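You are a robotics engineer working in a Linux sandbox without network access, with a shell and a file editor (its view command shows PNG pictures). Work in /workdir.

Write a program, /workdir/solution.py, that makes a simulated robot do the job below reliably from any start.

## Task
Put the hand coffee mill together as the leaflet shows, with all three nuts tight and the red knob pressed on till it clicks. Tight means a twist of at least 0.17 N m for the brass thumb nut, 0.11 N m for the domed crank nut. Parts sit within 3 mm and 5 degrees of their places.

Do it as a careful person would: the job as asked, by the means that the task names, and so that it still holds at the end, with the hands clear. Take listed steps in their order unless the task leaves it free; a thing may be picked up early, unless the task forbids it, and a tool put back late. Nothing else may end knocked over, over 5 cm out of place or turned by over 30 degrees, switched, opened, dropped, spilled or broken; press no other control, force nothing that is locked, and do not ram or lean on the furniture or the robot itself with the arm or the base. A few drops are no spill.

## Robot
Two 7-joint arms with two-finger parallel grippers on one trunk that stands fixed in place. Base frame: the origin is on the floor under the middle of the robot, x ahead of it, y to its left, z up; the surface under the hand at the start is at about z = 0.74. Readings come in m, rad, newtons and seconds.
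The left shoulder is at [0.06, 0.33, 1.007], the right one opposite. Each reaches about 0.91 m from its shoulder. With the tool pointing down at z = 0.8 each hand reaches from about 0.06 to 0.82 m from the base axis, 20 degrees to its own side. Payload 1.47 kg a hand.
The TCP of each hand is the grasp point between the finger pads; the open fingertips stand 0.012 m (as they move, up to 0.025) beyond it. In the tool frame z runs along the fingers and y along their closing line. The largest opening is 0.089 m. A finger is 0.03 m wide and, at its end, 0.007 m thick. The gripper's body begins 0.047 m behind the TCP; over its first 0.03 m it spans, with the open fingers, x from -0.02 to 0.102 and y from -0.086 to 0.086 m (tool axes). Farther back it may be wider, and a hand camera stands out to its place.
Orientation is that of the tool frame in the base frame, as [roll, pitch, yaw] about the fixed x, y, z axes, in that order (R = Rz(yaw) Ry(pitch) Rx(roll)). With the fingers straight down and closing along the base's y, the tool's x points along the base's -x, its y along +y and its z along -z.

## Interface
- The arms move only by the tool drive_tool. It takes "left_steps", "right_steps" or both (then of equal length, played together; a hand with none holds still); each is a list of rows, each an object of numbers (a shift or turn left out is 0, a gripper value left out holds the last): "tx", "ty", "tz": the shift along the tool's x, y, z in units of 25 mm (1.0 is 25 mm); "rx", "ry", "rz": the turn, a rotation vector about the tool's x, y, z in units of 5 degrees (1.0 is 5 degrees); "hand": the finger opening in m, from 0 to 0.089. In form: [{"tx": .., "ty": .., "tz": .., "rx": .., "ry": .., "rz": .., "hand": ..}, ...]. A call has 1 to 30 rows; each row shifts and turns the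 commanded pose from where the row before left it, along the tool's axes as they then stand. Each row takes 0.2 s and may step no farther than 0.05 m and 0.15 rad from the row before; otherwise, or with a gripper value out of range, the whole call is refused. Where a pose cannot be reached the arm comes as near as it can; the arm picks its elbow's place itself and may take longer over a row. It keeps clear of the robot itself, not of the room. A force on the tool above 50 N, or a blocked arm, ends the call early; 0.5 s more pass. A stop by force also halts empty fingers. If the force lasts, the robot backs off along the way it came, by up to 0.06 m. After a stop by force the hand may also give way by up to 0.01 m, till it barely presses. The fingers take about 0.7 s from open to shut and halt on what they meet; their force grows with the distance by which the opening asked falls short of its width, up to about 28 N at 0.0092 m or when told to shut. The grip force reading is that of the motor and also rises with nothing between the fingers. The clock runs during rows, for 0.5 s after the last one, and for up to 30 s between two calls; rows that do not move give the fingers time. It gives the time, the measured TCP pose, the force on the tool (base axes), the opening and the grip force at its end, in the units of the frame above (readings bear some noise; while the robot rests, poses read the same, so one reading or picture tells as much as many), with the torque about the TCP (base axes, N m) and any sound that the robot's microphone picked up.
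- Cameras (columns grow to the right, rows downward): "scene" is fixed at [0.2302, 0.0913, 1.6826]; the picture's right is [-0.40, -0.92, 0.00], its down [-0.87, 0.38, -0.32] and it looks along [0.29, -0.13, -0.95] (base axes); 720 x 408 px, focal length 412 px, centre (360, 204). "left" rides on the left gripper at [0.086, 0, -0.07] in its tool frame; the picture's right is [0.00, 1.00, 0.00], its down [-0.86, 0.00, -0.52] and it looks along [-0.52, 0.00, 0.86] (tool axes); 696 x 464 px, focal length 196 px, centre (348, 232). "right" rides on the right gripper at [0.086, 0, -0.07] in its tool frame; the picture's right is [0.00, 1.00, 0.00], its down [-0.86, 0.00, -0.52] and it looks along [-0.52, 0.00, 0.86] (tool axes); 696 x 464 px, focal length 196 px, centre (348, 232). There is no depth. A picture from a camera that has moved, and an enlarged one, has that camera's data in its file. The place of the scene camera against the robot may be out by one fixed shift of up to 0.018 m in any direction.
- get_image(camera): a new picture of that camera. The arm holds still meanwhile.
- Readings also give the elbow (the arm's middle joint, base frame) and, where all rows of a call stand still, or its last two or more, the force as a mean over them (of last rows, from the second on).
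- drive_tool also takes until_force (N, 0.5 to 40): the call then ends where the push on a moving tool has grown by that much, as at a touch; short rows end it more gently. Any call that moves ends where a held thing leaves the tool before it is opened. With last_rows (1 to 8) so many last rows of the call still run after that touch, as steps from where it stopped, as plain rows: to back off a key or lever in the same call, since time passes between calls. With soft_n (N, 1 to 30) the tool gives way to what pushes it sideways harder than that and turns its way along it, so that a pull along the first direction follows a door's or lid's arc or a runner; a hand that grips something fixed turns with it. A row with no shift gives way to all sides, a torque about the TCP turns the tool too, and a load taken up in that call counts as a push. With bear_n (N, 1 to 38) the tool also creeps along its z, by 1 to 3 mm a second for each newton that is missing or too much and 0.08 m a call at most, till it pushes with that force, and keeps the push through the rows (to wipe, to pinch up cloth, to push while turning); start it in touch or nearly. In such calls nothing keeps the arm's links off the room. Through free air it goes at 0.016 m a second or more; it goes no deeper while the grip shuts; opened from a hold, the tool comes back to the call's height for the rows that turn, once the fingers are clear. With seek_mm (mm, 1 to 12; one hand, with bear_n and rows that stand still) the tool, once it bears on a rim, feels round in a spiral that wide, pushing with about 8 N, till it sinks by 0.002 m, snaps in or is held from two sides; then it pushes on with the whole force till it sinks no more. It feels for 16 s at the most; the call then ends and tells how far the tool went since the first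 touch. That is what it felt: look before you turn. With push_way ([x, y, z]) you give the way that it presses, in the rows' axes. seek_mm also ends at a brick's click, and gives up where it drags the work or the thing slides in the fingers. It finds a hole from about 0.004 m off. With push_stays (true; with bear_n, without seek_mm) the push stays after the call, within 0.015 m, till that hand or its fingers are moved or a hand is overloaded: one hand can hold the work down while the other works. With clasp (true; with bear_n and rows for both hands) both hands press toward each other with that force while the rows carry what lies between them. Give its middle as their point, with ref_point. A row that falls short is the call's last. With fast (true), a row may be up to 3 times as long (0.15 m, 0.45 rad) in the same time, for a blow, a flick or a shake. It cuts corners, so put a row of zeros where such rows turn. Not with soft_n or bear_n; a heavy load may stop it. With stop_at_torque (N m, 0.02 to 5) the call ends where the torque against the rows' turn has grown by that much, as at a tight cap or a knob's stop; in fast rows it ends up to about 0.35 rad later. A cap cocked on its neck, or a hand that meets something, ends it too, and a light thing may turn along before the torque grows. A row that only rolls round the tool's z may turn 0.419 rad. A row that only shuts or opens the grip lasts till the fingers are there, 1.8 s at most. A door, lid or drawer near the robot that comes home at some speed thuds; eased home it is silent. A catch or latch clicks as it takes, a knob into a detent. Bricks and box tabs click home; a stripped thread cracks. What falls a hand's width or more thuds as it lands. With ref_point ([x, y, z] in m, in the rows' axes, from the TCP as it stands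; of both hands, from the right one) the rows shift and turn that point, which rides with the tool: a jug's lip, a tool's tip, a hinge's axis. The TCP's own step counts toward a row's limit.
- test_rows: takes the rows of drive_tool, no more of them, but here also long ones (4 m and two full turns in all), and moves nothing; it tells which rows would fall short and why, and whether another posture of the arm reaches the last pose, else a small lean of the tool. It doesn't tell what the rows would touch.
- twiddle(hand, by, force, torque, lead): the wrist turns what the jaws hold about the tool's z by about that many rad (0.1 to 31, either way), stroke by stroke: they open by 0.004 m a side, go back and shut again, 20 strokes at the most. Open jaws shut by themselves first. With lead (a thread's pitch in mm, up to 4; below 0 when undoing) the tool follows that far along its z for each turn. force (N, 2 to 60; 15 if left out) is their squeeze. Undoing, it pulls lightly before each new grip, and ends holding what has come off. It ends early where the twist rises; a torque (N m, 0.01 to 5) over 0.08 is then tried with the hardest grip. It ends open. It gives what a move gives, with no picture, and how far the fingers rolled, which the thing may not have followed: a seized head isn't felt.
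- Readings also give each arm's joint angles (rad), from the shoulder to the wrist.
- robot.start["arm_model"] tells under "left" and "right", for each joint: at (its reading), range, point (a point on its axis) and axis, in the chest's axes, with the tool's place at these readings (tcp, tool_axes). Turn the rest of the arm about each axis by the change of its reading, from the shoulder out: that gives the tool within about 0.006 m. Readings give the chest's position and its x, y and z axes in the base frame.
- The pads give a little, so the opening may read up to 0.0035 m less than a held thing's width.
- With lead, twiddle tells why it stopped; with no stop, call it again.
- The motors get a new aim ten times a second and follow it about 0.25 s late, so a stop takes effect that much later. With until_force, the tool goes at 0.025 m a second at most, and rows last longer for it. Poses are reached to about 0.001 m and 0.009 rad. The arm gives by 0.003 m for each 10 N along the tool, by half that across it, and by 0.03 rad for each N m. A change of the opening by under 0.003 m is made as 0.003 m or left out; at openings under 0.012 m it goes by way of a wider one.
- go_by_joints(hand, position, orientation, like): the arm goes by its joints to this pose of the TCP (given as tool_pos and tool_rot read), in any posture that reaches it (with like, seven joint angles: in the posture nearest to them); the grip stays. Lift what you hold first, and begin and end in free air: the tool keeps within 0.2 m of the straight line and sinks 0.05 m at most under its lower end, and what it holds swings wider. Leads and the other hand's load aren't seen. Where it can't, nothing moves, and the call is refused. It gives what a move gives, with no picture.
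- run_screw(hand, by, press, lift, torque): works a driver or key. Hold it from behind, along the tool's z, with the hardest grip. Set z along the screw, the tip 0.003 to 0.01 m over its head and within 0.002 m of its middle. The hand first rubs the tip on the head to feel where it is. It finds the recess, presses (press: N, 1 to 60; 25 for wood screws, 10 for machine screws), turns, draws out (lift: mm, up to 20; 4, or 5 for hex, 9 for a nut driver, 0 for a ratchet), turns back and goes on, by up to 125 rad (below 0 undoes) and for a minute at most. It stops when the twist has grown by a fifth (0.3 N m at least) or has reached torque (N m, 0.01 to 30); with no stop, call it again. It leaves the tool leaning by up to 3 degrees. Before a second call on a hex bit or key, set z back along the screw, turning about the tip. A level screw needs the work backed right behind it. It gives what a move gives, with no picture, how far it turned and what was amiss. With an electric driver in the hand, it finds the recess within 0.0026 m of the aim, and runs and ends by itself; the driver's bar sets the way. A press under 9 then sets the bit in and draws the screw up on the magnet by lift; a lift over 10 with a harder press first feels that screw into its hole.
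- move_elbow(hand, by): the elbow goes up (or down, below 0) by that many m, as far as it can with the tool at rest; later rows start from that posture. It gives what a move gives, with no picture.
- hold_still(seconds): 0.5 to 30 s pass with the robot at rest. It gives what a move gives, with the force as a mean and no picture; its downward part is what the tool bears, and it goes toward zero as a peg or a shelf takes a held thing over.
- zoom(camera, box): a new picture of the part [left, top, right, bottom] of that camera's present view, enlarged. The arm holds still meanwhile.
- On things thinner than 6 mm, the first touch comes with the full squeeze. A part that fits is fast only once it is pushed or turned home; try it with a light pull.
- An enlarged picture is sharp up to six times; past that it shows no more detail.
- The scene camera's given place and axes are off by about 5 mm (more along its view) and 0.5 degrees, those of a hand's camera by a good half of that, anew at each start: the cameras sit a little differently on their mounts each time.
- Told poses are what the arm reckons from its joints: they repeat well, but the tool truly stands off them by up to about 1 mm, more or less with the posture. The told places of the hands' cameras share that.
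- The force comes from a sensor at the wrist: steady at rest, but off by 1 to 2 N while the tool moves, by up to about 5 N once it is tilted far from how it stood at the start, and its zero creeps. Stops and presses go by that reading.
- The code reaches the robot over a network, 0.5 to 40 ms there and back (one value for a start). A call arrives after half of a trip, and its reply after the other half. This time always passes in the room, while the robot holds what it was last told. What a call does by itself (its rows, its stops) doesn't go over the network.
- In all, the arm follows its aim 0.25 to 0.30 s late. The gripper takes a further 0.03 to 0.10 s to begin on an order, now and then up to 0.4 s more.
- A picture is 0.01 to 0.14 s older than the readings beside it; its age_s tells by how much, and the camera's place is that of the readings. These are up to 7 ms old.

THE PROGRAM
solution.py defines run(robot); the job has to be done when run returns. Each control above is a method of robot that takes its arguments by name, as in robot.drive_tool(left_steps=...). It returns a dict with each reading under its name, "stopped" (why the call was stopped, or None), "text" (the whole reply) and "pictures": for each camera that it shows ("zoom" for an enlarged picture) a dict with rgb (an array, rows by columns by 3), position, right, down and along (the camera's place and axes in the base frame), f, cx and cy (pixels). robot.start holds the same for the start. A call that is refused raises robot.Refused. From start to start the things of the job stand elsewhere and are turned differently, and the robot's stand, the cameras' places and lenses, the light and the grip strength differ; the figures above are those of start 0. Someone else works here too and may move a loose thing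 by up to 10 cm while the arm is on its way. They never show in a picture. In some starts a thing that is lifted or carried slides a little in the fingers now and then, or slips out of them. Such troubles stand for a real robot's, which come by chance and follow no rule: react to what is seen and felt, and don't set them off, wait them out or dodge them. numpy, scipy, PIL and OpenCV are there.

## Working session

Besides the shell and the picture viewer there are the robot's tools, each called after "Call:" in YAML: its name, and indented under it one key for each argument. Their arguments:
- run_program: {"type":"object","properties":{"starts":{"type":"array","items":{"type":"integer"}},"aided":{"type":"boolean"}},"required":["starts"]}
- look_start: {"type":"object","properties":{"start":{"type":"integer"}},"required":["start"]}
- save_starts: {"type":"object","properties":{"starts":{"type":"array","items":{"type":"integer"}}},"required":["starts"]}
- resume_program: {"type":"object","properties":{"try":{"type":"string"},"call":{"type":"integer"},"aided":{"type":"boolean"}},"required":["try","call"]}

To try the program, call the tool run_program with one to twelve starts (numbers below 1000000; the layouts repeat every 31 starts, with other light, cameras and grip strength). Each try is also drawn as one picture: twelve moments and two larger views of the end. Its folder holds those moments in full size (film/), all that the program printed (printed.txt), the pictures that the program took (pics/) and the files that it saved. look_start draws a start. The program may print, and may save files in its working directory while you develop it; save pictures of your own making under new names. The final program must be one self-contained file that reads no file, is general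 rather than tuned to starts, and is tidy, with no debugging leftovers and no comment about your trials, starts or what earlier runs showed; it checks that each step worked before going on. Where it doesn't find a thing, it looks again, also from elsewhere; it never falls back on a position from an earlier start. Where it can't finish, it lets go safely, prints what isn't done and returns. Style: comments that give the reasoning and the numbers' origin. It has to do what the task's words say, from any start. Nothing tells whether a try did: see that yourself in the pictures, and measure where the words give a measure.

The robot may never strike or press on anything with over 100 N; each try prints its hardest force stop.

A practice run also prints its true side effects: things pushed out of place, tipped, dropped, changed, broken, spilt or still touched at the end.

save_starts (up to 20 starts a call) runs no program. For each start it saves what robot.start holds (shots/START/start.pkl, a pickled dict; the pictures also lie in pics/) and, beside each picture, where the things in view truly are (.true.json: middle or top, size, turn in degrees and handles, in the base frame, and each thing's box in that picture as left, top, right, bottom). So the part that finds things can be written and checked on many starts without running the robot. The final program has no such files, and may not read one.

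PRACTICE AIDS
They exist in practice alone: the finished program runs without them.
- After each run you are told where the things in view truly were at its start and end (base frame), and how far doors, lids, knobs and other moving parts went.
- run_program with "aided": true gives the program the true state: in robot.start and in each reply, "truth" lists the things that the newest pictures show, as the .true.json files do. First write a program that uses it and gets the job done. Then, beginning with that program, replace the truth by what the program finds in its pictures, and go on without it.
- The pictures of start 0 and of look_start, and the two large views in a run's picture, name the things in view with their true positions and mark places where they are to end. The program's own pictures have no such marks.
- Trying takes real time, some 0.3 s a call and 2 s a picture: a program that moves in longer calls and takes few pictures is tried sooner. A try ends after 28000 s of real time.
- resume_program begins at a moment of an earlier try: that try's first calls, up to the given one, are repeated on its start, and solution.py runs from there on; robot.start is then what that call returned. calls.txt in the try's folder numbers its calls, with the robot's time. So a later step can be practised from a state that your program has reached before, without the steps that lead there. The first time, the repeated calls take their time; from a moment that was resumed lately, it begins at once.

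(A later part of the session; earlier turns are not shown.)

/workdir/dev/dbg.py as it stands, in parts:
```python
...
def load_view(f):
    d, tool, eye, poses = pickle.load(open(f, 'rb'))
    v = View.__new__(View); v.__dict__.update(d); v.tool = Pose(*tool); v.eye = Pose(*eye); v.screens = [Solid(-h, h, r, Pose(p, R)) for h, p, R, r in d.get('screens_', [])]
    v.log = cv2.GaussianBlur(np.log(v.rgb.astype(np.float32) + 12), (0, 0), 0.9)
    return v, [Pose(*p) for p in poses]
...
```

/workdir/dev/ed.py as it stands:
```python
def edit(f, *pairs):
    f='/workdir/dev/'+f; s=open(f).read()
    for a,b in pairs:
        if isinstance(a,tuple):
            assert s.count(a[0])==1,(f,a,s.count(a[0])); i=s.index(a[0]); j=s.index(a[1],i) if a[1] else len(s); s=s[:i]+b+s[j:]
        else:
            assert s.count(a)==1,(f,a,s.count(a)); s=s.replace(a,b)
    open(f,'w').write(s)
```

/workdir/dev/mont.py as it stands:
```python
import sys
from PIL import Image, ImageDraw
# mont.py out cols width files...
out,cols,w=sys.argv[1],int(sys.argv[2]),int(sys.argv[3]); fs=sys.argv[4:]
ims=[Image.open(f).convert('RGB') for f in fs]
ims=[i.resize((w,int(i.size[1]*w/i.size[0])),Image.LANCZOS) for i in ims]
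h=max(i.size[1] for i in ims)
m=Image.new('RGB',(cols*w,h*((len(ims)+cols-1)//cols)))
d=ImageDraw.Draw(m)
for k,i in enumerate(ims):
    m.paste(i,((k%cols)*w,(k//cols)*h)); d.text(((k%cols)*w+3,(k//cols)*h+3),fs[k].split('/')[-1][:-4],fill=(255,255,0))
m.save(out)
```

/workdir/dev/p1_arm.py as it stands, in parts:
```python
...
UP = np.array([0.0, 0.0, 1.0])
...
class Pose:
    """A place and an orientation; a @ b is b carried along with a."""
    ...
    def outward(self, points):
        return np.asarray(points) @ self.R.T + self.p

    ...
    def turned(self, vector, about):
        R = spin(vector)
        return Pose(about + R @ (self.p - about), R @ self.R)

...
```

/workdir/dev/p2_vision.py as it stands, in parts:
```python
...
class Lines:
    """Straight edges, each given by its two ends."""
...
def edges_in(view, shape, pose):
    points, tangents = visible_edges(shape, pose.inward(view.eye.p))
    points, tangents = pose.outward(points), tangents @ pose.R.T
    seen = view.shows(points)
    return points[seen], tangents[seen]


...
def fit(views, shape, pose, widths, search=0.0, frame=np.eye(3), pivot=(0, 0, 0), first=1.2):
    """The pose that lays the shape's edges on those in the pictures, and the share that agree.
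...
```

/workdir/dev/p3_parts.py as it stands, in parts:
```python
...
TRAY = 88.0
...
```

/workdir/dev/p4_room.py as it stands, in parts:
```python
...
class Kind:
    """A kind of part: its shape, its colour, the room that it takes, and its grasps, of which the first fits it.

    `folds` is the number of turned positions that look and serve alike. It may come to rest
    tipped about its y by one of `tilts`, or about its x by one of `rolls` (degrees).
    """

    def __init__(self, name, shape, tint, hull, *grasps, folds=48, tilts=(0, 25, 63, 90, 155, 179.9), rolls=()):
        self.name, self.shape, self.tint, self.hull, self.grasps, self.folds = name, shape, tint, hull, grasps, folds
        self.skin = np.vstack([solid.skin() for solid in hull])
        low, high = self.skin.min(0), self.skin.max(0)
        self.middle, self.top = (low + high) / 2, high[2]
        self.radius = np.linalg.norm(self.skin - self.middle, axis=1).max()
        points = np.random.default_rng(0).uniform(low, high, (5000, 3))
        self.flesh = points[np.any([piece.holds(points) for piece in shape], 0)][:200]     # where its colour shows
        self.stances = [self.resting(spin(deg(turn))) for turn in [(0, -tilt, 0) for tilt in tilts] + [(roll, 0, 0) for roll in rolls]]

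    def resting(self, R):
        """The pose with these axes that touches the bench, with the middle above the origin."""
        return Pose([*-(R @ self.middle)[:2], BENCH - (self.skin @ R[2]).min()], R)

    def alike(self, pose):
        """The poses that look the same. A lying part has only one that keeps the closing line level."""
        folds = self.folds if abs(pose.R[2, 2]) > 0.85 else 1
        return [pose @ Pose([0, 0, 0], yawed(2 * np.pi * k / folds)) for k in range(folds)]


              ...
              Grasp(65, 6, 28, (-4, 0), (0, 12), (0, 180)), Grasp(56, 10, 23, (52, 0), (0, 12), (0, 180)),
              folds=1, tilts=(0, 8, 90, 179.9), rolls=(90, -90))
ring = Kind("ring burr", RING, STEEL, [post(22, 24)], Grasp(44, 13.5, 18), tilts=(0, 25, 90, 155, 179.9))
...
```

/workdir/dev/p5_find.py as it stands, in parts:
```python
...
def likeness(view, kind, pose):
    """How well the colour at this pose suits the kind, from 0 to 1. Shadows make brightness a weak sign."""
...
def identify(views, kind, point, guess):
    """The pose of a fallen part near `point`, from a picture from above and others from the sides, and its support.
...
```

```bash
cd /workdir; cat dev/p2_vision.py; cat dev/dbg.py; cat dev/t14.py; cat dev/off.py
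```

```text
# ---------------------------------------------------------------- pictures

def hand_blocks(width):
    """The hand as boxes (low corner, high corner) in the tool frame, fingers first."""
    h, tip = width / 2, tip_reach(width)
    finger = [((-15.5, h, tip - 18), (15.5, h + 7, tip + 1)),
              ((-15.5, h, tip - 38), (15.5, h + 12, tip - 18)),
              ((-19, h, -48), (19, h + 14, tip - 38))]
    # The outer link runs slantwise from the finger's root to an elbow beside the body.
    ys, zs = np.linspace(h + 12, 50 + 0.42 * width, 5), np.r_[np.linspace(tip - 38, -37 - 0.3 * width, 5)[:-1], -80]
    finger += [((-14, ys[k] - 10, zs[k + 1]), (14, ys[k + 1], zs[k])) for k in range(4)]
    mirrored = [((a[0], -b[1], a[2]), (b[0], -a[1], b[2])) for a, b in finger]
    body = [((-31, -53, -90), (31, 53, -47)), ((-38, -50, -150), (38, 50, -90)),
            ((-72, -28, -128), (-38, 28, -78))]
    return np.array(finger + mirrored + body, float)


class View:
    """A picture of a hand camera, with the place of the hand as it was taken."""

    def __init__(self, picture, arm):
        self.rgb, self.f = picture["rgb"], picture["f"]
        self.centre = np.array([picture["cx"], picture["cy"]]) - 0.5     # pixel indices
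        self.tool, self.width, self.eye, self.wood = arm.tool, arm.width, arm.tool @ arm.camera, arm.wood
        self.screens = []          # solids or pieces that hide what lies behind them
        # In the logarithm an edge is as strong in the arm's shadow as in full light.
        self.log = cv2.GaussianBlur(np.log(self.rgb.astype(np.float32) + 12), (0, 0), 0.9)

    def project(self, points, eye=None):
        v = (eye or self.eye).inward(points)
        return self.centre + self.f * v[..., :2] / np.maximum(v[..., 2:], 1)

    def sample(self, uv, image=None):
        uv = uv.astype(np.float32)
        return cv2.remap(self.log if image is None else image, uv[..., 0], uv[..., 1],
                         cv2.INTER_LINEAR, borderMode=cv2.BORDER_REPLICATE)

    def shows(self, points):
        """Which points lie in the picture and not behind the hand."""
        uv = self.project(points)
        seen = ((uv > 4) & (uv < np.array(self.rgb.shape[1::-1]) - 5)).all(1)
        eye = self.tool.inward(self.eye.p)
        ray = self.tool.inward(points) - eye + 1e-6
        for low, high in hand_blocks(self.width + 1)[:-2]:
            a, b = (low - [1, 0, 0] - eye) / ray, (high + [1, 0, 1] - eye) / ray
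            enter, leave = np.minimum(a, b).max(1), np.maximum(a, b).min(1)
            seen &= (enter > leave) | (enter > 1) | (leave < 0)
        for screen in self.screens:
            seen &= ~screen.holds(points[:, None] + unit(self.eye.p - points)[:, None] * np.arange(1.5, 170, 3)[:, None]).any(1)
        return seen

    def normals(self, points, tangents, eye=None):
        """Pixels of edge points, and the unit normals of the edges there."""
        uv = self.project(points, eye)
        along = unit(self.project(points + 0.05 * tangents, eye) - uv)
        return uv, np.c_[-along[:, 1], along[:, 0]]

    def nearest_edges(self, uv, normals, reach, rising=False):
        """Offset (pixels) and strength of the best edge within `reach` along each normal."""
        steps = np.arange(-int(2 * reach) - 2, int(2 * reach) + 3) / 2
        cut = self.sample(uv[:, None] + steps[None, :, None] * normals[:, None])
        slope = cut[:, 2:] - cut[:, :-2]
        slope = slope.mean(2).clip(0) if rising else np.sqrt((slope ** 2).mean(2))
        peak = (slope[:, 1:-1] >= slope[:, :-2]) & (slope[:, 1:-1] > slope[:, 2:])
        # Near edges are preferred, so that a strong neighbour does not draw the model off.
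        k = (np.sqrt(slope[:, 1:-1]) * peak * np.exp(-0.7 * (steps[2:-2] / reach) ** 2)).argmax(1)
        i = np.arange(len(uv))
        before, at, after = slope[i, k], slope[i, k + 1], slope[i, k + 2]
        shift = (0.25 * (before - after) / np.minimum(before - 2 * at + after, -1e-6)).clip(-0.5, 0.5)
        return steps[k + 2] + shift, at * peak[i, k]

    def tint(self, points):
        """The median colour at the points, as logarithms: red to green, green to blue, brightness."""
        colours = self.sample(self.project(points)[None])[0]
        return np.median(np.c_[-np.diff(colours), colours.mean(1)], 0)


def edge_field(image, blur, floor):
    """The gradient with its angle doubled, so that it is the same for light-to-dark and dark-to-light.

    Its length tends to 1 for slopes above `floor` (per pixel).
    """
    smooth, mean = cv2.GaussianBlur(image, (0, 0), blur), np.full((1, 3), 1 / 3)
    gx, gy = cv2.Sobel(smooth, -1, 1, 0, scale=1 / 8), cv2.Sobel(smooth, -1, 0, 1, scale=1 / 8)
    a, b = cv2.transform(gx * gx - gy * gy, mean), cv2.transform(2 * gx * gy, mean)
    size = cv2.magnitude(a, b) + floor ** 2
    return a / size, b / size


def robust_step(J, residuals, weights, scale, pull, widths):
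    """One Gauss-Newton step with Cauchy weights and a prior that pulls by `pull`."""
    w = weights / (1 + (residuals / scale) ** 2)
    prior = 1 / np.square(widths)
    return np.linalg.solve(J.T @ (J * w[:, None]) + np.diag(prior), J.T @ (w * residuals) + prior * pull)


# ---------------------------------------------------------------- camera calibration

def finger_outline(width):
    """Points, tangents and outward directions on the edges that the hand shows its camera."""
    h, tip = width / 2, tip_reach(width)
    lines = [((15, h + 2.8, tip), (15, h + 6.2, tip), (0, 0, 1), 6),                # tip
             ((15, h + 7, tip - 1.5), (15, h + 7, tip - 15.5), (0, 1, 0), 12),      # back, thin part
             ((15, h + 11.55, tip - 20), (15, h + 11.55, tip - 32), (0, 1, 0), 12),  # back, thick part
             ((9, h, tip + 1.2), (-9, h, tip + 1.2), (0, -1, 0), 12),               # end of the pad
             ((-15.5, h, tip - 5), (-15.5, h, tip - 30), (0, -1, 0), 14)]           # far side of the pad
    if width < 60:
        lines.append(((15, h + 9, tip - 18), (15, h + 10.8, tip - 18), (0, 0, 1), 6))   # step in the back
    if width < 30:
        lines.append(((29.9, h + 4, -47), (29.9, h + 14, -47), (-1, 0, 0), 16))     # rim of the white body
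    rows = [np.c_[np.linspace(a, b, n), np.tile(unit(np.subtract(b, a)), (n, 1)), np.tile(out, (n, 1))]
            for a, b, out, n in lines]
    rows = np.vstack(rows)
    rows = np.vstack([rows, rows * np.tile([1, -1, 1], 3)])
    return rows[:, :3], rows[:, 3:6], rows[:, 6:]


def camera_from_fingers(views):
    """The camera's true pose in the tool frame, and the share of finger edges that agree.

    The mount is off by several mm, far more than the fits allow. The black fingers stand at
    known places in the tool frame, right where parts are held, so they make the best gauge.
    """
    outlines = [finger_outline(view.width) for view in views]
    mount = lambda x: Pose(CAMERA.p + CAMERA.R @ x[:3], CAMERA.R @ spin(x[3:]))

    # A first guess: the shift that puts dark just inside the outline and light just outside.
    shifts = np.mgrid[-9:9.1:0.6, -9:9.1:0.6, -12:12.1:2].reshape(3, -1).T
    score = np.zeros(len(shifts))
    for view, (points, _, out) in zip(views, outlines):
        grey = cv2.GaussianBlur(view.log.mean(2), (0, 0), 2)
        keep = points[:, 2] > -40
        light, dark = (view.sample(view.project(side[None] - (shifts @ CAMERA.R.T)[:, None], CAMERA), grey)
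                       for side in ((points + 0.8 * out)[keep], (points - 0.8 * out)[keep]))
        score += (light - dark).clip(-0.3, 0.3).sum(1)
    x = np.r_[shifts[score.argmax()], 0, 0, 0]

    nudges = np.diag([0.01] * 3 + [1e-4] * 3)
    for reach in (10, 10, 7, 5, 4, 3, 3, 2, 2):
        J, offsets, weights = [], [], []
        for view, (points, tangents, out) in zip(views, outlines):
            uv, n = view.normals(points, tangents, mount(x))
            n *= np.sign(((view.project(points + 0.1 * out, mount(x)) - uv) * n).sum(1))[:, None]
            offset, strength = view.nearest_edges(uv, n, reach, rising=True)
            J.append(np.array([((view.project(points, mount(x + d)) - uv) * n).sum(1) / d.sum() for d in nudges]).T)
            offsets.append(offset)
            weights.append(strength > 0.04)
        offsets, weights = np.concatenate(offsets), np.concatenate(weights)
        x += robust_step(np.vstack(J), offsets, weights, reach / 3, -x, [4, 4, 8, 0.01, 0.01, 0.01])
    return mount(x), np.mean(weights & (np.abs(offsets) < 0.8))


def camera_from_parallax(camera, tools, sights):
    """Refines a camera by where it saw the middle of the mill's lid from several tool poses.

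    The fingers leave open a slide along the line of sight and a tilt about their tips.
    Gives the camera and the largest disagreement that remains.
    """
    tips = np.array([0, 0, 15.0])
    mount = lambda x: camera.turned(camera.R @ [x[0], x[1], 0], tips) + x[2] * unit(camera.p - tips)

    def errors(x):
        places = np.array([(tool @ mount(x)).outward(sight) for tool, sight in zip(tools, sights)])
        return np.r_[(places - places.mean(0))[:, :2].ravel(), (places[:, 2] - BENCH - LID) / 2]

    best = least_squares(errors, np.zeros(3), loss="soft_l1", f_scale=0.4)
    return mount(best.x), np.abs(best.fun).max()


# ---------------------------------------------------------------- shapes and their fitting

class Turned:
    """A turned piece: a closed profile of (radius, height) about an upright axis at `at`.

    `rims` are the corners whose circles show well from above; `flanks` are the corners from which a
    straight side runs to the next corner and shows as an outline. From the side or below, all count.
    """

    def __init__(self, profile, rims, flanks=(), at=(0, 0, 0)):
        self.profile, self.rims, self.flanks = np.array(profile, float), rims, flanks
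        self.at = np.array(at, float)
        self.low = self.profile[:, 1].min()
        cells = np.round((self.profile - [0, self.low]) * 10).astype(np.int32)
        solid = np.zeros(cells.max(0)[::-1] + 4, np.uint8)
        cv2.fillPoly(solid, [cells + [0, 1]], 1)
        self.solid = cv2.erode(solid, np.ones((3, 3), np.uint8)) > 0      # cells of 0.1 mm

    def holds(self, points):
        d = points - self.at
        i = np.round((d[..., 2] - self.low) * 10 + 1).astype(int).clip(0, self.solid.shape[0] - 1)
        j = np.round(np.hypot(d[..., 0], d[..., 1]) * 10).astype(int).clip(0, self.solid.shape[1] - 1)
        return self.solid[i, j]

    def edges(self, eye):
        eye, rims, flanks = eye - self.at, list(self.rims), self.flanks
        if unit(eye - self.low * UP)[2] < 0.55:
            rims = np.flatnonzero(self.profile[:, 0] > 0)
            flanks = np.flatnonzero((np.diff(self.profile[:, 1]) > 2) & (self.profile[1:, 0] > 0))
        points, tangents = [np.zeros((0, 3))], [np.zeros((0, 3))]
        for r, z in self.profile[rims]:
            a = np.linspace(0, 2 * np.pi, int(np.clip(5 * r, 24, 90)), endpoint=False)
            points.append(np.c_[r * np.cos(a), r * np.sin(a), np.full_like(a, z)])
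            tangents.append(np.c_[-np.sin(a), np.cos(a), np.zeros_like(a)])
        for k in flanks:
            (r0, z0), (r1, z1) = self.profile[k], self.profile[k + 1]
            # The outline lies where the surface's normal is square to the line of sight.
            cosine = (r0 + (eye[2] - z0) * (r1 - r0) / (z1 - z0)) / max(np.hypot(*eye[:2]), 1e-6)
            if abs(cosine) < 0.9:
                for a in np.arctan2(eye[1], eye[0]) + np.arccos(cosine) * np.array([1, -1]):
                    ends = r0 * heading(a) + z0 * UP, r1 * heading(a) + z1 * UP
                    line = np.linspace(*ends, int(np.clip(abs(z1 - z0), 6, 30)))[1:-1]
                    points.append(line)
                    tangents.append(np.tile(unit(ends[1] - ends[0]), (len(line), 1)))
        return np.vstack(points) + self.at, np.vstack(tangents)


class Block:
    """A box-shaped piece that hides what lies behind or in it."""

    def __init__(self, low, high):
        self.low, self.high = np.array(low) + 0.15, np.array(high) - 0.15

    def holds(self, points):
        return ((points > self.low) & (points < self.high)).all(-1)

    def edges(self, eye):
        return np.zeros((0, 3)), np.zeros((0, 3))


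class Lines:
    """Straight edges, each given by its two ends."""

    def __init__(self, *lines):
        runs = [np.linspace(a, b, int(np.clip(np.linalg.norm(np.subtract(a, b)) / 2, 6, 30)))[1:-1] for a, b in lines]
        self.points = np.vstack(runs)
        self.tangents = np.vstack([np.tile(unit(run[-1] - run[0]), (len(run), 1)) for run in runs])

    def holds(self, points):
        return np.zeros(points.shape[:-1], bool)

    def edges(self, eye):
        return self.points, self.tangents


class Moved:
    """A piece of another shape, at that shape's pose."""

    def __init__(self, piece, pose):
        self.piece, self.pose = piece, pose

    def holds(self, points):
        return self.piece.holds(self.pose.inward(points))

    def edges(self, eye):
        points, tangents = self.piece.edges(self.pose.inward(eye))
        return self.pose.outward(points), tangents @ self.pose.R.T


def visible_edges(shape, eye):
    """The edge points of a shape (a list of pieces) that an eye sees, all in the shape's frame."""
    points, tangents = map(np.vstack, zip(*(piece.edges(eye) for piece in shape)))
    sight = points[:, None] + unit(eye - points)[:, None] * np.geomspace(0.6, 130, 70)[:, None]
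    free = ~np.any([piece.holds(sight).any(1) for piece in shape], 0)
    return points[free], tangents[free]


def edges_in(view, shape, pose):
    points, tangents = visible_edges(shape, pose.inward(view.eye.p))
    points, tangents = pose.outward(points), tangents @ pose.R.T
    seen = view.shows(points)
    return points[seen], tangents[seen]


def matcher(view, pose, pitch):
    """A function that tells how well edge points match the picture, for each of their shifts; `pitch` is its grain."""
    blur = max(0.7 * pitch * view.f / view.eye.inward(pose.p)[2], 0.8)            # pixels
    field = np.dstack(edge_field(view.log, blur, 0.03 / blur))

    def match(points, tangents, shifts):
        _, n = view.normals(points, tangents)
        doubled = np.c_[n[:, 0] ** 2 - n[:, 1] ** 2, 2 * n[:, 0] * n[:, 1]]
        return (view.sample(view.project(points + shifts[:, None]), field) * doubled).sum(2).mean(1)
    return match


def slide_search(view, shape, poses, axes, reach):
    """Scores and poses, best first: each pose shifted along two axes to where its edges match best."""
    pitch = max(0.3, reach / 16)
    match, ticks = matcher(view, poses[0], pitch), np.arange(-reach, reach + 1e-6, pitch)
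    shifts = np.stack(np.meshgrid(ticks, ticks), -1).reshape(-1, 2) @ axes
    results = [(0.0, poses[0])]
    for pose in poses:
        points, tangents = edges_in(view, shape, pose)
        if len(points) >= 12:
            every = len(points) // 150 + 1
            score = match(points[::every], tangents[::every], shifts) - 0.03 * np.linalg.norm(shifts, axis=1) / reach
            results.append((score.max(), pose + shifts[score.argmax()]))
    return sorted(results, key=lambda result: -result[0])


def turn_search(view, shape, pose, reach):
    """The pose turned about the upright, by up to `reach`, to where its edges match best."""
    match, (points, tangents) = matcher(view, pose, 0.5), edges_in(view, shape, pose)
    score = lambda R: match((points - pose.p) @ R.T + pose.p, tangents @ R.T, np.zeros((1, 3)))[0]
    return Pose(pose.p, max(map(yawed, np.arange(-reach, reach, 0.006)), key=score) @ pose.R) if len(points) else pose


def fit(views, shape, pose, widths, search=0.0, frame=np.eye(3), pivot=(0, 0, 0), first=1.2):
    """The pose that lays the shape's edges on those in the pictures, and the share that agree.

    `widths` tells how far the pose may be off: three shifts along and three turns about the
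    columns of `frame`, the turns round the shape's point `pivot`. With `search`, the shifts
    along the first two columns are tried out that far to begin with.
    """
    if search:
        pose = slide_search(views[-1], shape, [pose], frame.T[:2], search)[0][1]
    widths, moved, support = np.maximum(widths, 1e-6), np.zeros(6), 0.0
    for reach in np.r_[first, first, np.geomspace(first, 0.3, 6), 0.3]:
        about = pose.outward(np.array(pivot, float))
        J, offsets, weights = [], [], []
        for view in views:
            points, tangents = edges_in(view, shape, pose)
            if len(points) < 12:
                continue
            scale = view.f / view.eye.inward(points)[:, 2].mean()
            uv, n = view.normals(points, tangents)
            offset, strength = view.nearest_edges(uv, n, max(reach * scale, 1.5))
            motions = [np.tile(axis, (len(points), 1)) for axis in frame.T]
            motions += [np.cross(axis, points - about) for axis in frame.T]
            J.append(np.array([((view.project(points + 1e-3 * m) - uv) * n).sum(1) for m in motions]).T * 1e3 / scale)
            offsets.append(offset / scale)
            weights.append(np.clip(strength / 0.02 - 0.5, 0, 1))
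        if not J:
            return pose, 0.0
        J, offsets, weights = np.vstack(J), np.concatenate(offsets), np.concatenate(weights)
        # Neighbouring points share their errors, so all together count as good to 0.04 mm.
        x = robust_step(J, offsets, weights / (0.04 ** 2 * len(offsets) / 2), reach / 2.5, -moved, widths)
        moved += x
        pose = pose.turned(frame @ x[3:], about) + frame @ x[:3]
        support = np.mean(weights * (np.abs(offsets) < max(0.2, 0.8 / scale)))
    return pose, support


# ---------------------------------------------------------------- development only
import pickle, time, os
np.set_printoptions(suppress=True, precision=2, linewidth=170)
_LOG = None
_N = [0]
def log(*a):
    global _LOG
    if _LOG is None: _LOG = open('log.txt', 'w')
    print(*a, file=_LOG, flush=True)
def overlay(view, items, gain=1.4):
    im = cv2.convertScaleAbs(view.rgb[..., ::-1], alpha=gain)
    for k, (shape, pose) in enumerate(items):
        for u in view.project(edges_in(view, shape, pose)[0]):
            cv2.circle(im, (int(u[0] * 16), int(u[1] * 16)), 14, ((0, 255, 0), (255, 0, 255), (255, 255, 0))[k % 3], -1, cv2.LINE_AA, 4)
    return im
def show(tag, view, *items):
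    _N[0] += 1
    os.makedirs('ov', exist_ok=True)
    cv2.imwrite(f'ov/{_N[0]:03d}_{tag}.jpg', overlay(view, items), [1, 90])
    d = {k: v for k, v in view.__dict__.items() if k not in ('log', 'tool', 'eye', 'screens')}; d['screens_'] = [(x.half, x.pose.p, x.pose.R, x.rounded) for x in view.screens if isinstance(x, Solid)]
    pickle.dump((d, (view.tool.p, view.tool.R), (view.eye.p, view.eye.R), [(p.p, p.R) for s, p in items]), open(f'ov/{_N[0]:03d}_{tag}.pkl', 'wb'))
def load_view(f):
    d, tool, eye, poses = pickle.load(open(f, 'rb'))
    v = View.__new__(View); v.__dict__.update(d); v.tool = Pose(*tool); v.eye = Pose(*eye); v.screens = [Solid(-h, h, r, Pose(p, R)) for h, p, R, r in d.get('screens_', [])]
    v.log = cv2.GaussianBlur(np.log(v.rgb.astype(np.float32) + 12), (0, 0), 0.9)
    return v, [Pose(*p) for p in poses]
class Spy:
    """counts calls and logs the replies"""
    def __init__(s, robot, n=0): s.r = robot; s.start = s.start0 = robot.start; s.Refused = robot.Refused; s.n = n; s.t0 = time.time(); s.clock = 0; s.seen = []; s.limit = 5400
    def __getattr__(s, name):
        f = getattr(s.r, name)
        def call(**kw):
            if time.time() - s.t0 > s.limit: log('TIME OUT'); raise SystemExit
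            r = f(**kw); s.n += 1; s.last = r
            side = kw.get('hand') or ('left' if 'left_steps' in kw else 'right')
            if 'clock' in r and name not in ('zoom', 'get_image', 'test_rows'):
                s.clock = r['clock']
                extra = [l for l in r['text'].split('\n') if not l.startswith(('left_', 'right_', 'clock', 'chest', 'left joints', 'right joints'))]
                opts = {k: (v if isinstance(v, bool) else np.round(v, 2).tolist()) for k, v in kw.items() if not k.endswith('steps') and k not in ('position', 'orientation', 'like', 'hand')}
                rows = kw.get(side + '_steps', [])
                log(f"   #{s.n} t{r['clock']} {side[0]} {name[:5]} {len(rows)} {opts or ''} p{np.array(r[side + '_tool_pos']) * 1000} F{r[side + '_contact_force']} M{r[side + '_moment']} w{r[side + '_width'] * 1000:.1f}", *[e[:int(os.environ.get('W', 400))].replace('the force on the tool changed by as much as was asked; the commanded pose now lies on the row\'s line, as far along as the tool got', 'TOUCH') for e in extra])
            for t in r.get('truth') or []:
                if t['name'] in NAMES or t['name'] == 'coffee mill box':
                    c = np.array(t['centre']) * 1000; old = [o for o in s.seen if o[0] == t['name']]
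                    o = min(old, key=lambda o: np.linalg.norm(o[1] - c), default=None)
                    if o is None or np.linalg.norm(o[1] - c) > 1.8 or (t['name'] in ('crank arm', 'coffee mill box') and abs(o[2] - t['yaw']) > 1.5):
                        if o is not None and (np.linalg.norm(o[1] - c) < 20 or t['name'] != 'brass thumb nut'): s.seen = [x for x in s.seen if x is not o]
                        s.seen.append((t['name'], c, t['yaw'])); log('   T', t['name'], c, t['yaw'], np.array(t.get('size', [0])) * 1000)
            return r
        return call
from t12 import *
import pickle
def load(f):
    d=pickle.load(open('/workdir/runs/'+f,'rb')); P=lambda p: p and Pose(*p)
    class R: start=d['start']
    job=Dry(R); job.mill=P(d['mill']); job.room=P(d['room']); job.tr=[]; job.top=False
    for name,pose,fitted,lost in d['parts']:
        job.parts.append(Part(KINDS[name],P(pose),lost)); job.parts[-1].seat=P(fitted)
    for a in job.arms: job.park(a)
    return job
if __name__=='__main__':
    for f in ('051_start156/state_71.pkl','051_start159/state_284.pkl'):
        job=load(f); p=job.part(crank); print(p.pose.p,p.pose.R, p.lying, p.pose.tilt)
        for o in job.parts:
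            if np.linalg.norm(o.middle-p.middle)<130: print(o.kind.name,o.middle-p.middle)
        print(job.topple(p))
        slab, way = p.solids()[0], unit(-p.pose.R[:, 2] * [1, 1, 0])
        tips, width = slab.pose.p + (slab.half[1] - 10) * UP, 2 * slab.half[2] + 10
        foot, turn = np.r_[(slab.pose.p + slab.half[2] * way)[:2], BENCH], deg(45) * np.cross(UP, way)
        turns = [attitude(np.arctan2(way[1], way[0]) + side, lean) for side in deg([90, -90]) for lean in deg([0, 20, 40])]
        ends = [Pose(tips - tip_reach(width) * R[:, 2], R).turned(turn, foot) + 6 * UP for R in turns]
        for arm in job.arms:
            print(arm.side, rate(arm,ends,width,job.solids(arm,p),HOVER*UP)[0], arm.postures(ends)[1], clearance(arm,arm.postures(ends)[0],width,job.solids(arm,p)), clearance(arm,arm.postures(ends)[0],width,[]))
import sys,glob,json
sys.path.insert(0,'/workdir/dev')
exec(''.join(open(f).read() for f in sorted(glob.glob('/workdir/dev/p[1-9]_*.py'))+['/workdir/dev/dbg.py','/workdir/dev/truth.py']))
import lay
log=print
class Fake:
    Refused=KeyError
    def __init__(s,n): s.start=pickle.load(open(f'/workdir/shots/{n}/start.pkl','rb'))
def rim(view, pose, r, z, at=(0,0), reach=1.2, quiet=False, arc=None):
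    """circle fit in the plane z of the part frame"""
    c=np.array([at[0],at[1],z],float); a=np.linspace(0,2*np.pi,120,endpoint=False)
    for rc in np.geomspace(reach,0.25,8):
        d=np.c_[np.cos(a),np.sin(a),0*a]; P=pose.outward(c+r*d); T=np.c_[-np.sin(a),np.cos(a),0*a]@pose.R.T
        ok=view.shows(P); sc=view.f/view.eye.inward(P)[:,2].mean()
        uv,n=view.normals(P,T); off,st=view.nearest_edges(uv,n,max(rc*sc,1.5))
        J=np.array([((view.project(P+1e-3*m)-uv)*n).sum(1)*1e3/sc for m in (pose.R[:,0],pose.R[:,1],d@pose.R.T)]).T
        x=robust_step(J,off/sc,ok*(st>0.015)*1.0,rc/2.5,np.zeros(3),[5,5,5]); c[:2]+=x[:2]; r+=x[2]
    e=pose.inward(view.eye.p)-c
    if not quiet: print(f'  z{z} r {r:.2f} centre {c[:2]} eye {e} inl {np.mean(ok*(st>0.015)*(abs(off/sc)<.12)):.2f}')
    return c,r,e
def V(run,n): return load_view(glob.glob(f'/workdir/runs/{run}_*/ov/{n:03d}_*.pkl')[0] if isinstance(run,str) else glob.glob(f'/workdir/runs/{run:03d}_*/ov/{n:03d}_*.pkl')[0])
def crop(view,c,half,size=400,items=(),gain=1.4):
    u=view.project(np.array(c,float)); sc=view.f/view.eye.inward(np.array(c,float))[2]; k=size/(2*half*sc)
    M=np.array([[k,0,size/2-k*u[0]],[0,k,size/2-k*u[1]]]); im=cv2.warpAffine(cv2.convertScaleAbs(view.rgb[...,::-1],alpha=gain),M,(size,size),flags=cv2.INTER_CUBIC)
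    for j,(sh,p) in enumerate(items):
        for w in view.project(edges_in(view,sh,p)[0]):
            w=M@[*w,1]; cv2.circle(im,(int(w[0]*16),int(w[1]*16)),16,((0,255,0),(255,0,255))[j%2],-1,cv2.LINE_AA,4)
    return im
def sheet(ims,cols,f='/tmp/m1.png'):
    ims=ims+[ims[0]*0]*(-len(ims)%cols); cv2.imwrite(f,np.vstack([np.hstack(ims[i:i+cols]) for i in range(0,len(ims),cols)]))
def tri(views, pose, r, z, at=(0,0), reach=1.0):
    A=[];b=[];R=[]
    for v in views:
        c,rr,e=rim(v,pose,r,z,at,reach,True); d=unit(e); M=np.eye(3)-np.outer(d,d); A.append(M); b.append(M@c); R.append((rr,e[2]))
    x=np.linalg.lstsq(np.vstack(A),np.concatenate(b),rcond=None)[0]
    print('  tri',x,'r',np.array([rr*(1-(x[2]-z)/h) for rr,h in R]),'res',np.array([np.linalg.norm(M@x-y) for M,y in zip(A,b)])); return x
def V2(run,n):
    """start-0 view of the old runs with the parallax-corrected camera"""
    v,P=V(run,n); T=pickle.load(open('/workdir/dev/camtruth.pkl','rb'))
    side='left' if v.tool.inward(v.eye.p)[0]<85 else 'right'
    old=v.eye; v.eye=v.tool@Pose(*T[0,side])
    return v,[Pose(p.p+(lambda q:(lambda d:v.eye.p+d*(q[2]-v.eye.p[2])/d[2]-q)(v.eye.R@old.inward(q)))(p.p+20*UP),p.R) for p in P]
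def offline(f):
    d=pickle.load(open(f,'rb')); r=Fake(0); r.start=d['start']; job,step=restore(Job,r,f)
    for a in job.arms:
        a.tool=a.aim; a.q=a.postures([a.aim])[0][0]
    return job
```

```bash
cd /workdir; python3 dev/mont.py /tmp/m.png 3 500 runs/052_start198/ov/018_search.jpg runs/052_start198/ov/02[2-6]_*.jpg
```

```text
(no output)
```

View /tmp/m.png

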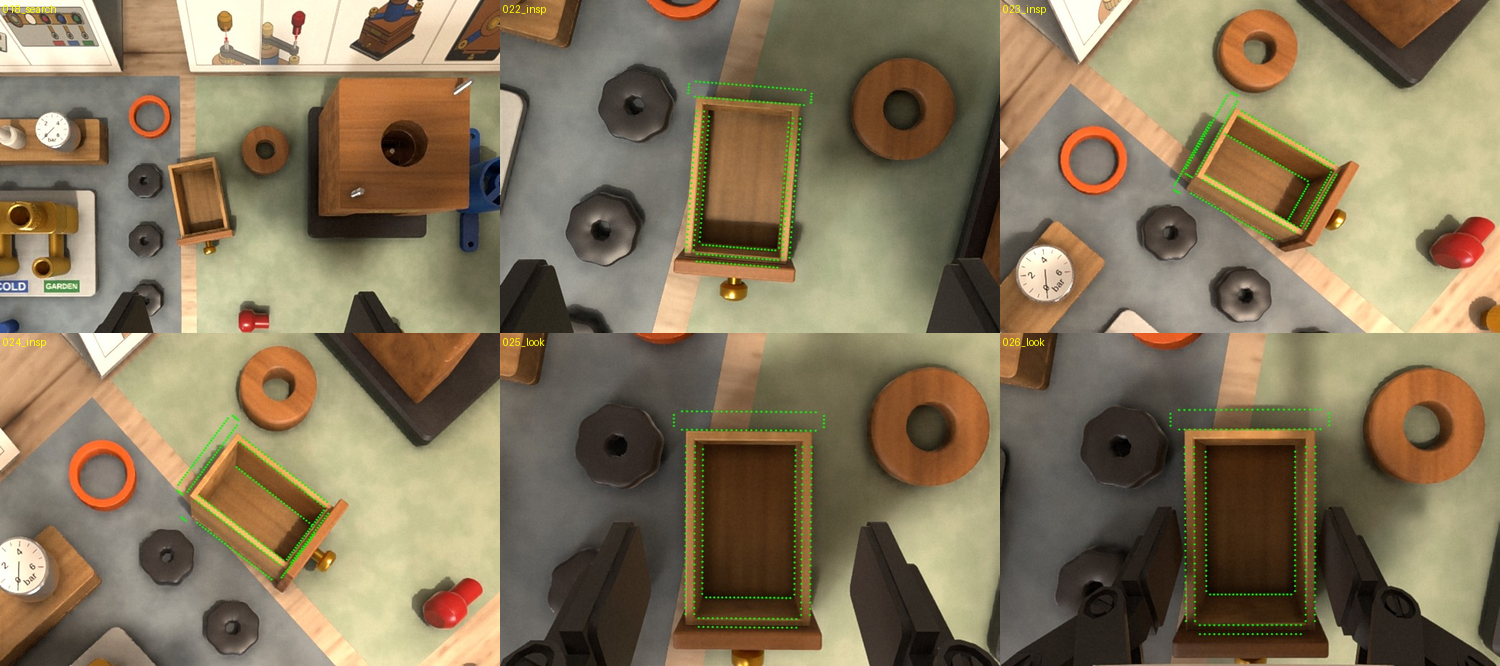

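```bash
cd /workdir; mkdir -p dev/old/v052 && cp dev/p[1-8]_*.py dev/old/v052/; cat > /tmp/e.py <<'EOF'
from ed import edit
edit('p4_room.py',
 ('''    tipped about its y by one of `tilts`, or about its x by one of `rolls` (degrees).
    """

    def __init__(self, name, shape, tint, hull, *grasps, folds=48, tilts=(0, 25, 63, 90, 155, 179.9), rolls=()):''',
  '''    tipped about its y by one of `tilts`, or about its x by one of `rolls` (degrees). Turned end for end
    about its `middle`, it looks most like itself.
    """

    def __init__(self, name, shape, tint, hull, *grasps, folds=48, tilts=(0, 25, 63, 90, 155, 179.9), rolls=(), middle=None):'''),
 ('self.middle, self.top = (low + high) / 2, high[2]', 'self.middle, self.top = np.array(middle or (low + high) / 2), high[2]'),
 ('folds=1, tilts=(0, 8, 90, 179.9), rolls=(90, -90))', 'folds=1, tilts=(0, 8, 90, 179.9), rolls=(90, -90), middle=(TRAY / 2, 0, 19))'))
EOF
PYTHONPATH=dev python3 /tmp/e.py
cat > dev/t19.py <<'EOF'
from off import *
import re
from multiprocessing import Pool
def one(f):
    v,P=load_view(f); pose=P[0]; k=drawer
    if likeness(v,k,pose)<0.3: return None
    a=fit([v],k.shape,pose,[9,9,0,0,0,.2],search=5,pivot=k.middle)
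    if a[1]<0.5: return None
    b=[fit([v],k.shape,a[0].turned(np.pi*UP,a[0].outward(k.middle)),[9,9,0,0,0,.2],search=r,pivot=k.middle)[1] for r in (5,11,25)]
    return f[14:],round(a[1],2),np.round(b,2)
fs=[sorted(glob.glob(d+'/ov/*_look.pkl'))[0] for d in sorted(glob.glob('/workdir/runs/0[45][0-9]_*')) if glob.glob(d+'/ov/*_look.pkl')]
fs+=glob.glob('/workdir/runs/052_start198/ov/025_look.pkl')
for r in Pool(4).map(one,fs):
    if r: print(*r)
vs=[load_view(f'/workdir/runs/052_start198/ov/0{n}_insp.pkl')[0] for n in (22,23,24)]
for pt in ([673,174,759],[685,176,759],[665,174,759]):
    p,s=identify(vs,drawer,np.array(pt,float),Pose([0,0,0])); print(p.p,np.degrees(p.yaw),s)
EOF
cd dev; nproc; time python3 t19.py
```

```text
2
041_start31/ov/015_look.pkl 0.77 [0.56 0.66 0.66]
043_start62/ov/015_look.pkl 0.78 [0.71 0.67 0.71]
043_start63/ov/015_look.pkl 0.78 [0.72 0.63 0.62]
043_start64/ov/015_look.pkl 0.74 [0.55 0.58 0.58]
043_start65/ov/015_look.pkl 0.78 [0.81 0.81 0.81]
043_start66/ov/015_look.pkl 0.77 [0.71 0.65 0.65]
043_start68/ov/015_look.pkl 0.85 [0.63 0.64 0.63]
043_start70/ov/015_look.pkl 0.75 [0.83 0.83 0.81]
043_start72/ov/015_look.pkl 0.73 [0.63 0.63 0.63]
046_start93/ov/015_look.pkl 0.79 [0.77 0.77 0.64]
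046_start97/ov/015_look.pkl 0.93 [0.6  0.6  0.64]
048_start104/ov/022_look.pkl 0.83 [0.72 0.68 0.72]
048_start93/ov/015_look.pkl 0.68 [0.64 0.58 0.59]
049_start124/ov/015_look.pkl 0.72 [0.65 0.64 0.64]
049_start128/ov/015_look.pkl 0.8 [0.74 0.76 0.76]
051_start155/ov/015_look.pkl 0.84 [0.68 0.69 0.68]
051_start157/ov/015_look.pkl 0.77 [0.68 0.69 0.69]
051_start166/ov/015_look.pkl 0.79 [0.71 0.66 0.59]
052_start197/ov/015_look.pkl 0.79 [0.72 0.72 0.73]
052_start199/ov/015_look.pkl 0.72 [0.61 0.64 0.6 ]
052_start198/ov/025_look.pkl 0.72 [0.79 0.79 0.79]
identify 0:418/0.71 0:383/0.67 1:320/0.65 1:261/0.58
[633.36 166.27 740.  ] 10.661998332399786 0.712908126188047
identify 0:418/0.71 0:383/0.67 1:320/0.65 1:261/0.58
[633.36 166.27 740.  ] 10.661998332399786 0.712908126188047
identify 0:418/0.71 0:383/0.67 1:320/0.65 1:261/0.58
[633.36 166.27 740.  ] 10.661998332399786 0.712908126188047
real	2m15.990s
user	2m17.297s
sys	0m6.041s
```

```bash
cd /workdir; python3 dev/mont.py /tmp/m.png 3 500 runs/043_start70/ov/015_look.jpg runs/043_start65/ov/015_look.jpg runs/046_start93/ov/015_look.jpg runs/049_start128/ov/015_look.jpg runs/046_start97/ov/015_look.jpg runs/052_start199/ov/015_look.jpg; grep -h '^look drawer' runs/05[12]_*/log.txt | cut -c1-150 | awk 'NR%2==1' | head -30
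```

```text
look drawer [534.74 126.9  740.  ] [ 1.82 -0.32  0.  ] -0.1 sup 0.84 colour 0.91 [0.84 0.84 0.84 0.47 0.56 0.68]
look drawer [524.33 127.22 740.  ] [0.32 0.07 0.  ] 0.1 sup 0.84 colour 0.91 [0.84 0.84 0.8  0.57 0.58 0.72]
look drawer [438.98  97.35 740.  ] [-4.12  2.96  0.  ] -0.3 sup 0.77 colour 0.85 [0.77 0.76 0.78 0.47 0.55 0.69]
look drawer [436.22  93.28 740.  ] [-0.09  1.    0.  ] 0.1 sup 0.91 colour 0.80 [0.91 0.91 0.91 0.59 0.63 0.68]
look drawer [433.57  89.82 740.  ] [-0.26  0.96 -0.  ] 0.0 sup 0.84 colour 0.83 [0.84 0.84 0.84 0.57 0.66 0.65]
look drawer [411.19 127.62 740.  ] [1.04 0.11 0.  ] 0.2 sup 0.83 colour 0.82 [0.83 0.83 0.81 0.53 0.7  0.74]
look drawer [ 692.14 -208.61  789.29] [-2.2 -1.3 -0. ] -0.4 sup 0.62 colour 0.79 [0.62 0.62 0.62 0.19 0.21 0.22]
look drawer [408.35 127.44 740.  ] [-1.8  -0.15  0.  ] 0.3 sup 0.79 colour 0.75 [0.79 0.79 0.79 0.57 0.57 0.69]
look drawer [336.23  82.01 740.  ] [ 0.78 -0.02  0.  ] 0.2 sup 0.81 colour 0.68 [0.81 0.81 0.81 0.54 0.59 0.71]
look drawer [526.43  32.58 740.  ] [-2.23 -1.2   0.  ] -0.1 sup 0.79 colour 0.96 [0.79 0.8  0.85 0.43 0.52 0.7 ]
look drawer [349.41 127.08 740.  ] [ 3.26 -0.45  0.  ] 0.1 sup 0.73 colour 0.88 [0.73 0.73 0.72 0.41 0.52 0.65]
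look drawer [343.74 128.06 740.  ] [-2.41  0.55  0.  ] -0.2 sup 0.75 colour 0.91 [0.75 0.75 0.75 0.53 0.6  0.74]
look drawer [554.27 117.78 740.  ] [-0.81 -2.06  0.  ] 0.4 sup 0.65 colour 0.93 [0.65 0.66 0.61 0.45 0.49 0.6 ]
look drawer [595.48  58.05 740.  ] [ 1.84 -1.91  0.  ] -0.1 sup 0.72 colour 0.91 [0.72 0.72 0.68 0.42 0.49 0.63]
look drawer [652.38 118.74 740.  ] [-1.09  0.91  0.  ] 0.3 sup 0.73 colour 0.88 [0.73 0.73 0.73 0.53 0.59 0.67]
look drawer [256.87  86.48 740.  ] [ 0.71  0.42 -0.  ] -0.1 sup 0.74 colour 0.94 [0.74 0.74 0.71 0.4  0.52 0.57]
look drawer [721.58 213.71 740.  ] [-1.18 -1.66  0.  ] -0.0 sup 0.70 colour 0.96 [0.7  0.7  0.7  0.4  0.47 0.57]
look drawer [635.88 130.62 740.  ] [ 0.05  0.77 -0.  ] 0.1 sup 0.78 colour 0.93 [0.78 0.8  0.78 0.47 0.58 0.66]
look drawer [611.18 177.88 740.  ] [ 0.37 -0.33  0.  ] 0.0 sup 0.76 colour 0.91 [0.76 0.76 0.76 0.5  0.52 0.62]
look drawer [543.35 189.25 740.  ] [-1.52  1.04  0.  ] 0.0 sup 0.54 colour 0.77 [0.54 0.54 0.52 0.33 0.25 0.42]
look drawer [555.17 119.46 740.  ] [-2.59  0.23  0.  ] -0.0 sup 0.72 colour 0.89 [0.72 0.72 0.73 0.44 0.42 0.53]
look drawer [593.46  59.12 740.  ] [ 0.26 -0.62  0.  ] 0.2 sup 0.71 colour 0.91 [0.71 0.71 0.72 0.49 0.59 0.56]
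look drawer [469.74 146.1  740.  ] [-0.23 -0.84  0.  ] -0.9 sup 0.68 colour 0.80 [0.68 0.66 0.71 0.51 0.64 0.65]
look drawer [653.32 117.33 740.  ] [0.22 0.06 0.  ] 0.1 sup 0.61 colour 0.90 [0.61 0.61 0.61 0.43 0.5  0.66]
look drawer [260.99  81.7  740.  ] [ 3.07 -0.6  -0.  ] 0.1 sup 0.81 colour 0.91 [0.81 0.81 0.81 0.43 0.54 0.64]
look drawer [722.37 215.41 740.  ] [-0.69 -1.53 -0.  ] -0.1 sup 0.71 colour 0.93 [0.71 0.71 0.71 0.5  0.49 0.58]
look drawer [635.37 130.5  740.  ] [0.39 0.54 0.  ] 0.0 sup 0.79 colour 0.90 [0.79 0.79 0.76 0.45 0.6  0.72]
look drawer [598.24 106.08 740.  ] [ 4.79 -1.53  0.  ] -1.1 sup 0.10 colour 0.02 [0.1  0.1  0.11 0.03 0.07 0.1 ]
look drawer [717.33 183.59 740.  ] [-1.09  0.11 -0.  ] 0.1 sup 0.73 colour 0.66 [0.73 0.73]
look drawer [ 313.21 -112.36  740.  ] [ 0.13  0.19 -0.  ] -0.1 sup 0.65 colour 0.70 [0.65 0.67]
```

View /tmp/m.png

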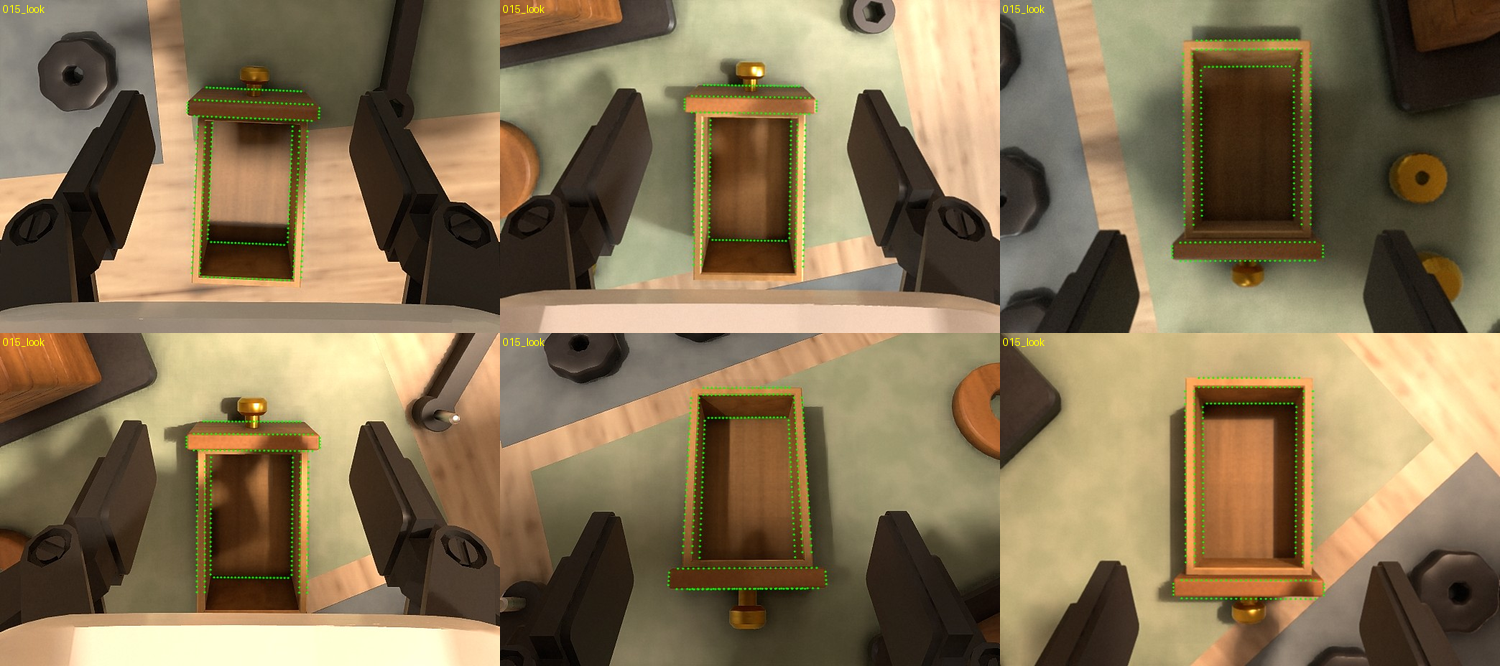

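```bash
cd /workdir/dev; cat > t19.py <<'EOF'
from off import *
import re
from multiprocessing import Pool
def one(f):
    v,P=load_view(f); pose=P[0]; k=drawer
    if likeness(v,k,pose)<0.3: return None
    a=fit([v],k.shape,pose,[9,9,0,0,0,.2],search=5,pivot=k.middle)
    if a[1]<0.5: return None
    b=fit([v],k.shape,a[0].turned(np.pi*UP,a[0].outward(k.middle)),[9,9,0,0,0,.2],search=5,pivot=k.middle)
    n=[len(edges_in(v,k.shape,p)[0]) for p,_ in (a,b)]
    col=[likeness(v,k,p) for p,_ in (a,b)]
    F=[Lines(*[((x, -31, z), (x, 31, z)) for x, z in ((0, 38), (-8, 38))],*[((-8, s * 32.4, 38), (0, s * 32.4, 38)) for s in (1, -1)])]
    return f[14:],round(a[1],2),round(b[1],2),n,round(b[1]*min(1,n[1]/n[0])-a[1],2)
fs=[sorted(glob.glob(d+'/ov/*_look.pkl'))[0] for d in sorted(glob.glob('/workdir/runs/0[45][0-9]_*')) if glob.glob(d+'/ov/*_look.pkl')]
fs+=glob.glob('/workdir/runs/052_start198/ov/025_look.pkl')
for r in Pool(2).map(one,fs):
    if r: print(*r)
EOF
time python3 t19.py; grep -l 'look drawer \[653.32' ../runs/05*/log.txt
```

```text
041_start31/ov/015_look.pkl 0.77 0.56 [298, 298] -0.22
043_start62/ov/015_look.pkl 0.78 0.71 [298, 298] -0.08
043_start63/ov/015_look.pkl 0.78 0.72 [298, 298] -0.06
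043_start64/ov/015_look.pkl 0.74 0.55 [298, 298] -0.19
043_start65/ov/015_look.pkl 0.78 0.81 [274, 230] -0.09
043_start66/ov/015_look.pkl 0.77 0.71 [278, 230] -0.18
043_start68/ov/015_look.pkl 0.85 0.63 [298, 298] -0.21
043_start70/ov/015_look.pkl 0.75 0.83 [300, 230] -0.11
043_start72/ov/015_look.pkl 0.73 0.63 [298, 298] -0.1
046_start93/ov/015_look.pkl 0.79 0.77 [298, 298] -0.02
046_start97/ov/015_look.pkl 0.93 0.6 [326, 298] -0.38
048_start104/ov/022_look.pkl 0.83 0.72 [298, 298] -0.12
048_start93/ov/015_look.pkl 0.68 0.64 [298, 298] -0.03
049_start124/ov/015_look.pkl 0.72 0.65 [298, 298] -0.06
049_start128/ov/015_look.pkl 0.8 0.74 [266, 218] -0.2
051_start155/ov/015_look.pkl 0.84 0.68 [298, 298] -0.16
051_start157/ov/015_look.pkl 0.77 0.68 [298, 298] -0.09
051_start166/ov/015_look.pkl 0.79 0.71 [298, 298] -0.08
052_start197/ov/015_look.pkl 0.79 0.72 [298, 298] -0.06
052_start199/ov/015_look.pkl 0.72 0.61 [298, 298] -0.11
052_start198/ov/025_look.pkl 0.72 0.79 [298, 298] 0.07
../runs/052_start195/log.txt
real	0m3.782s
user	0m5.978s
sys	0m0.407s
```

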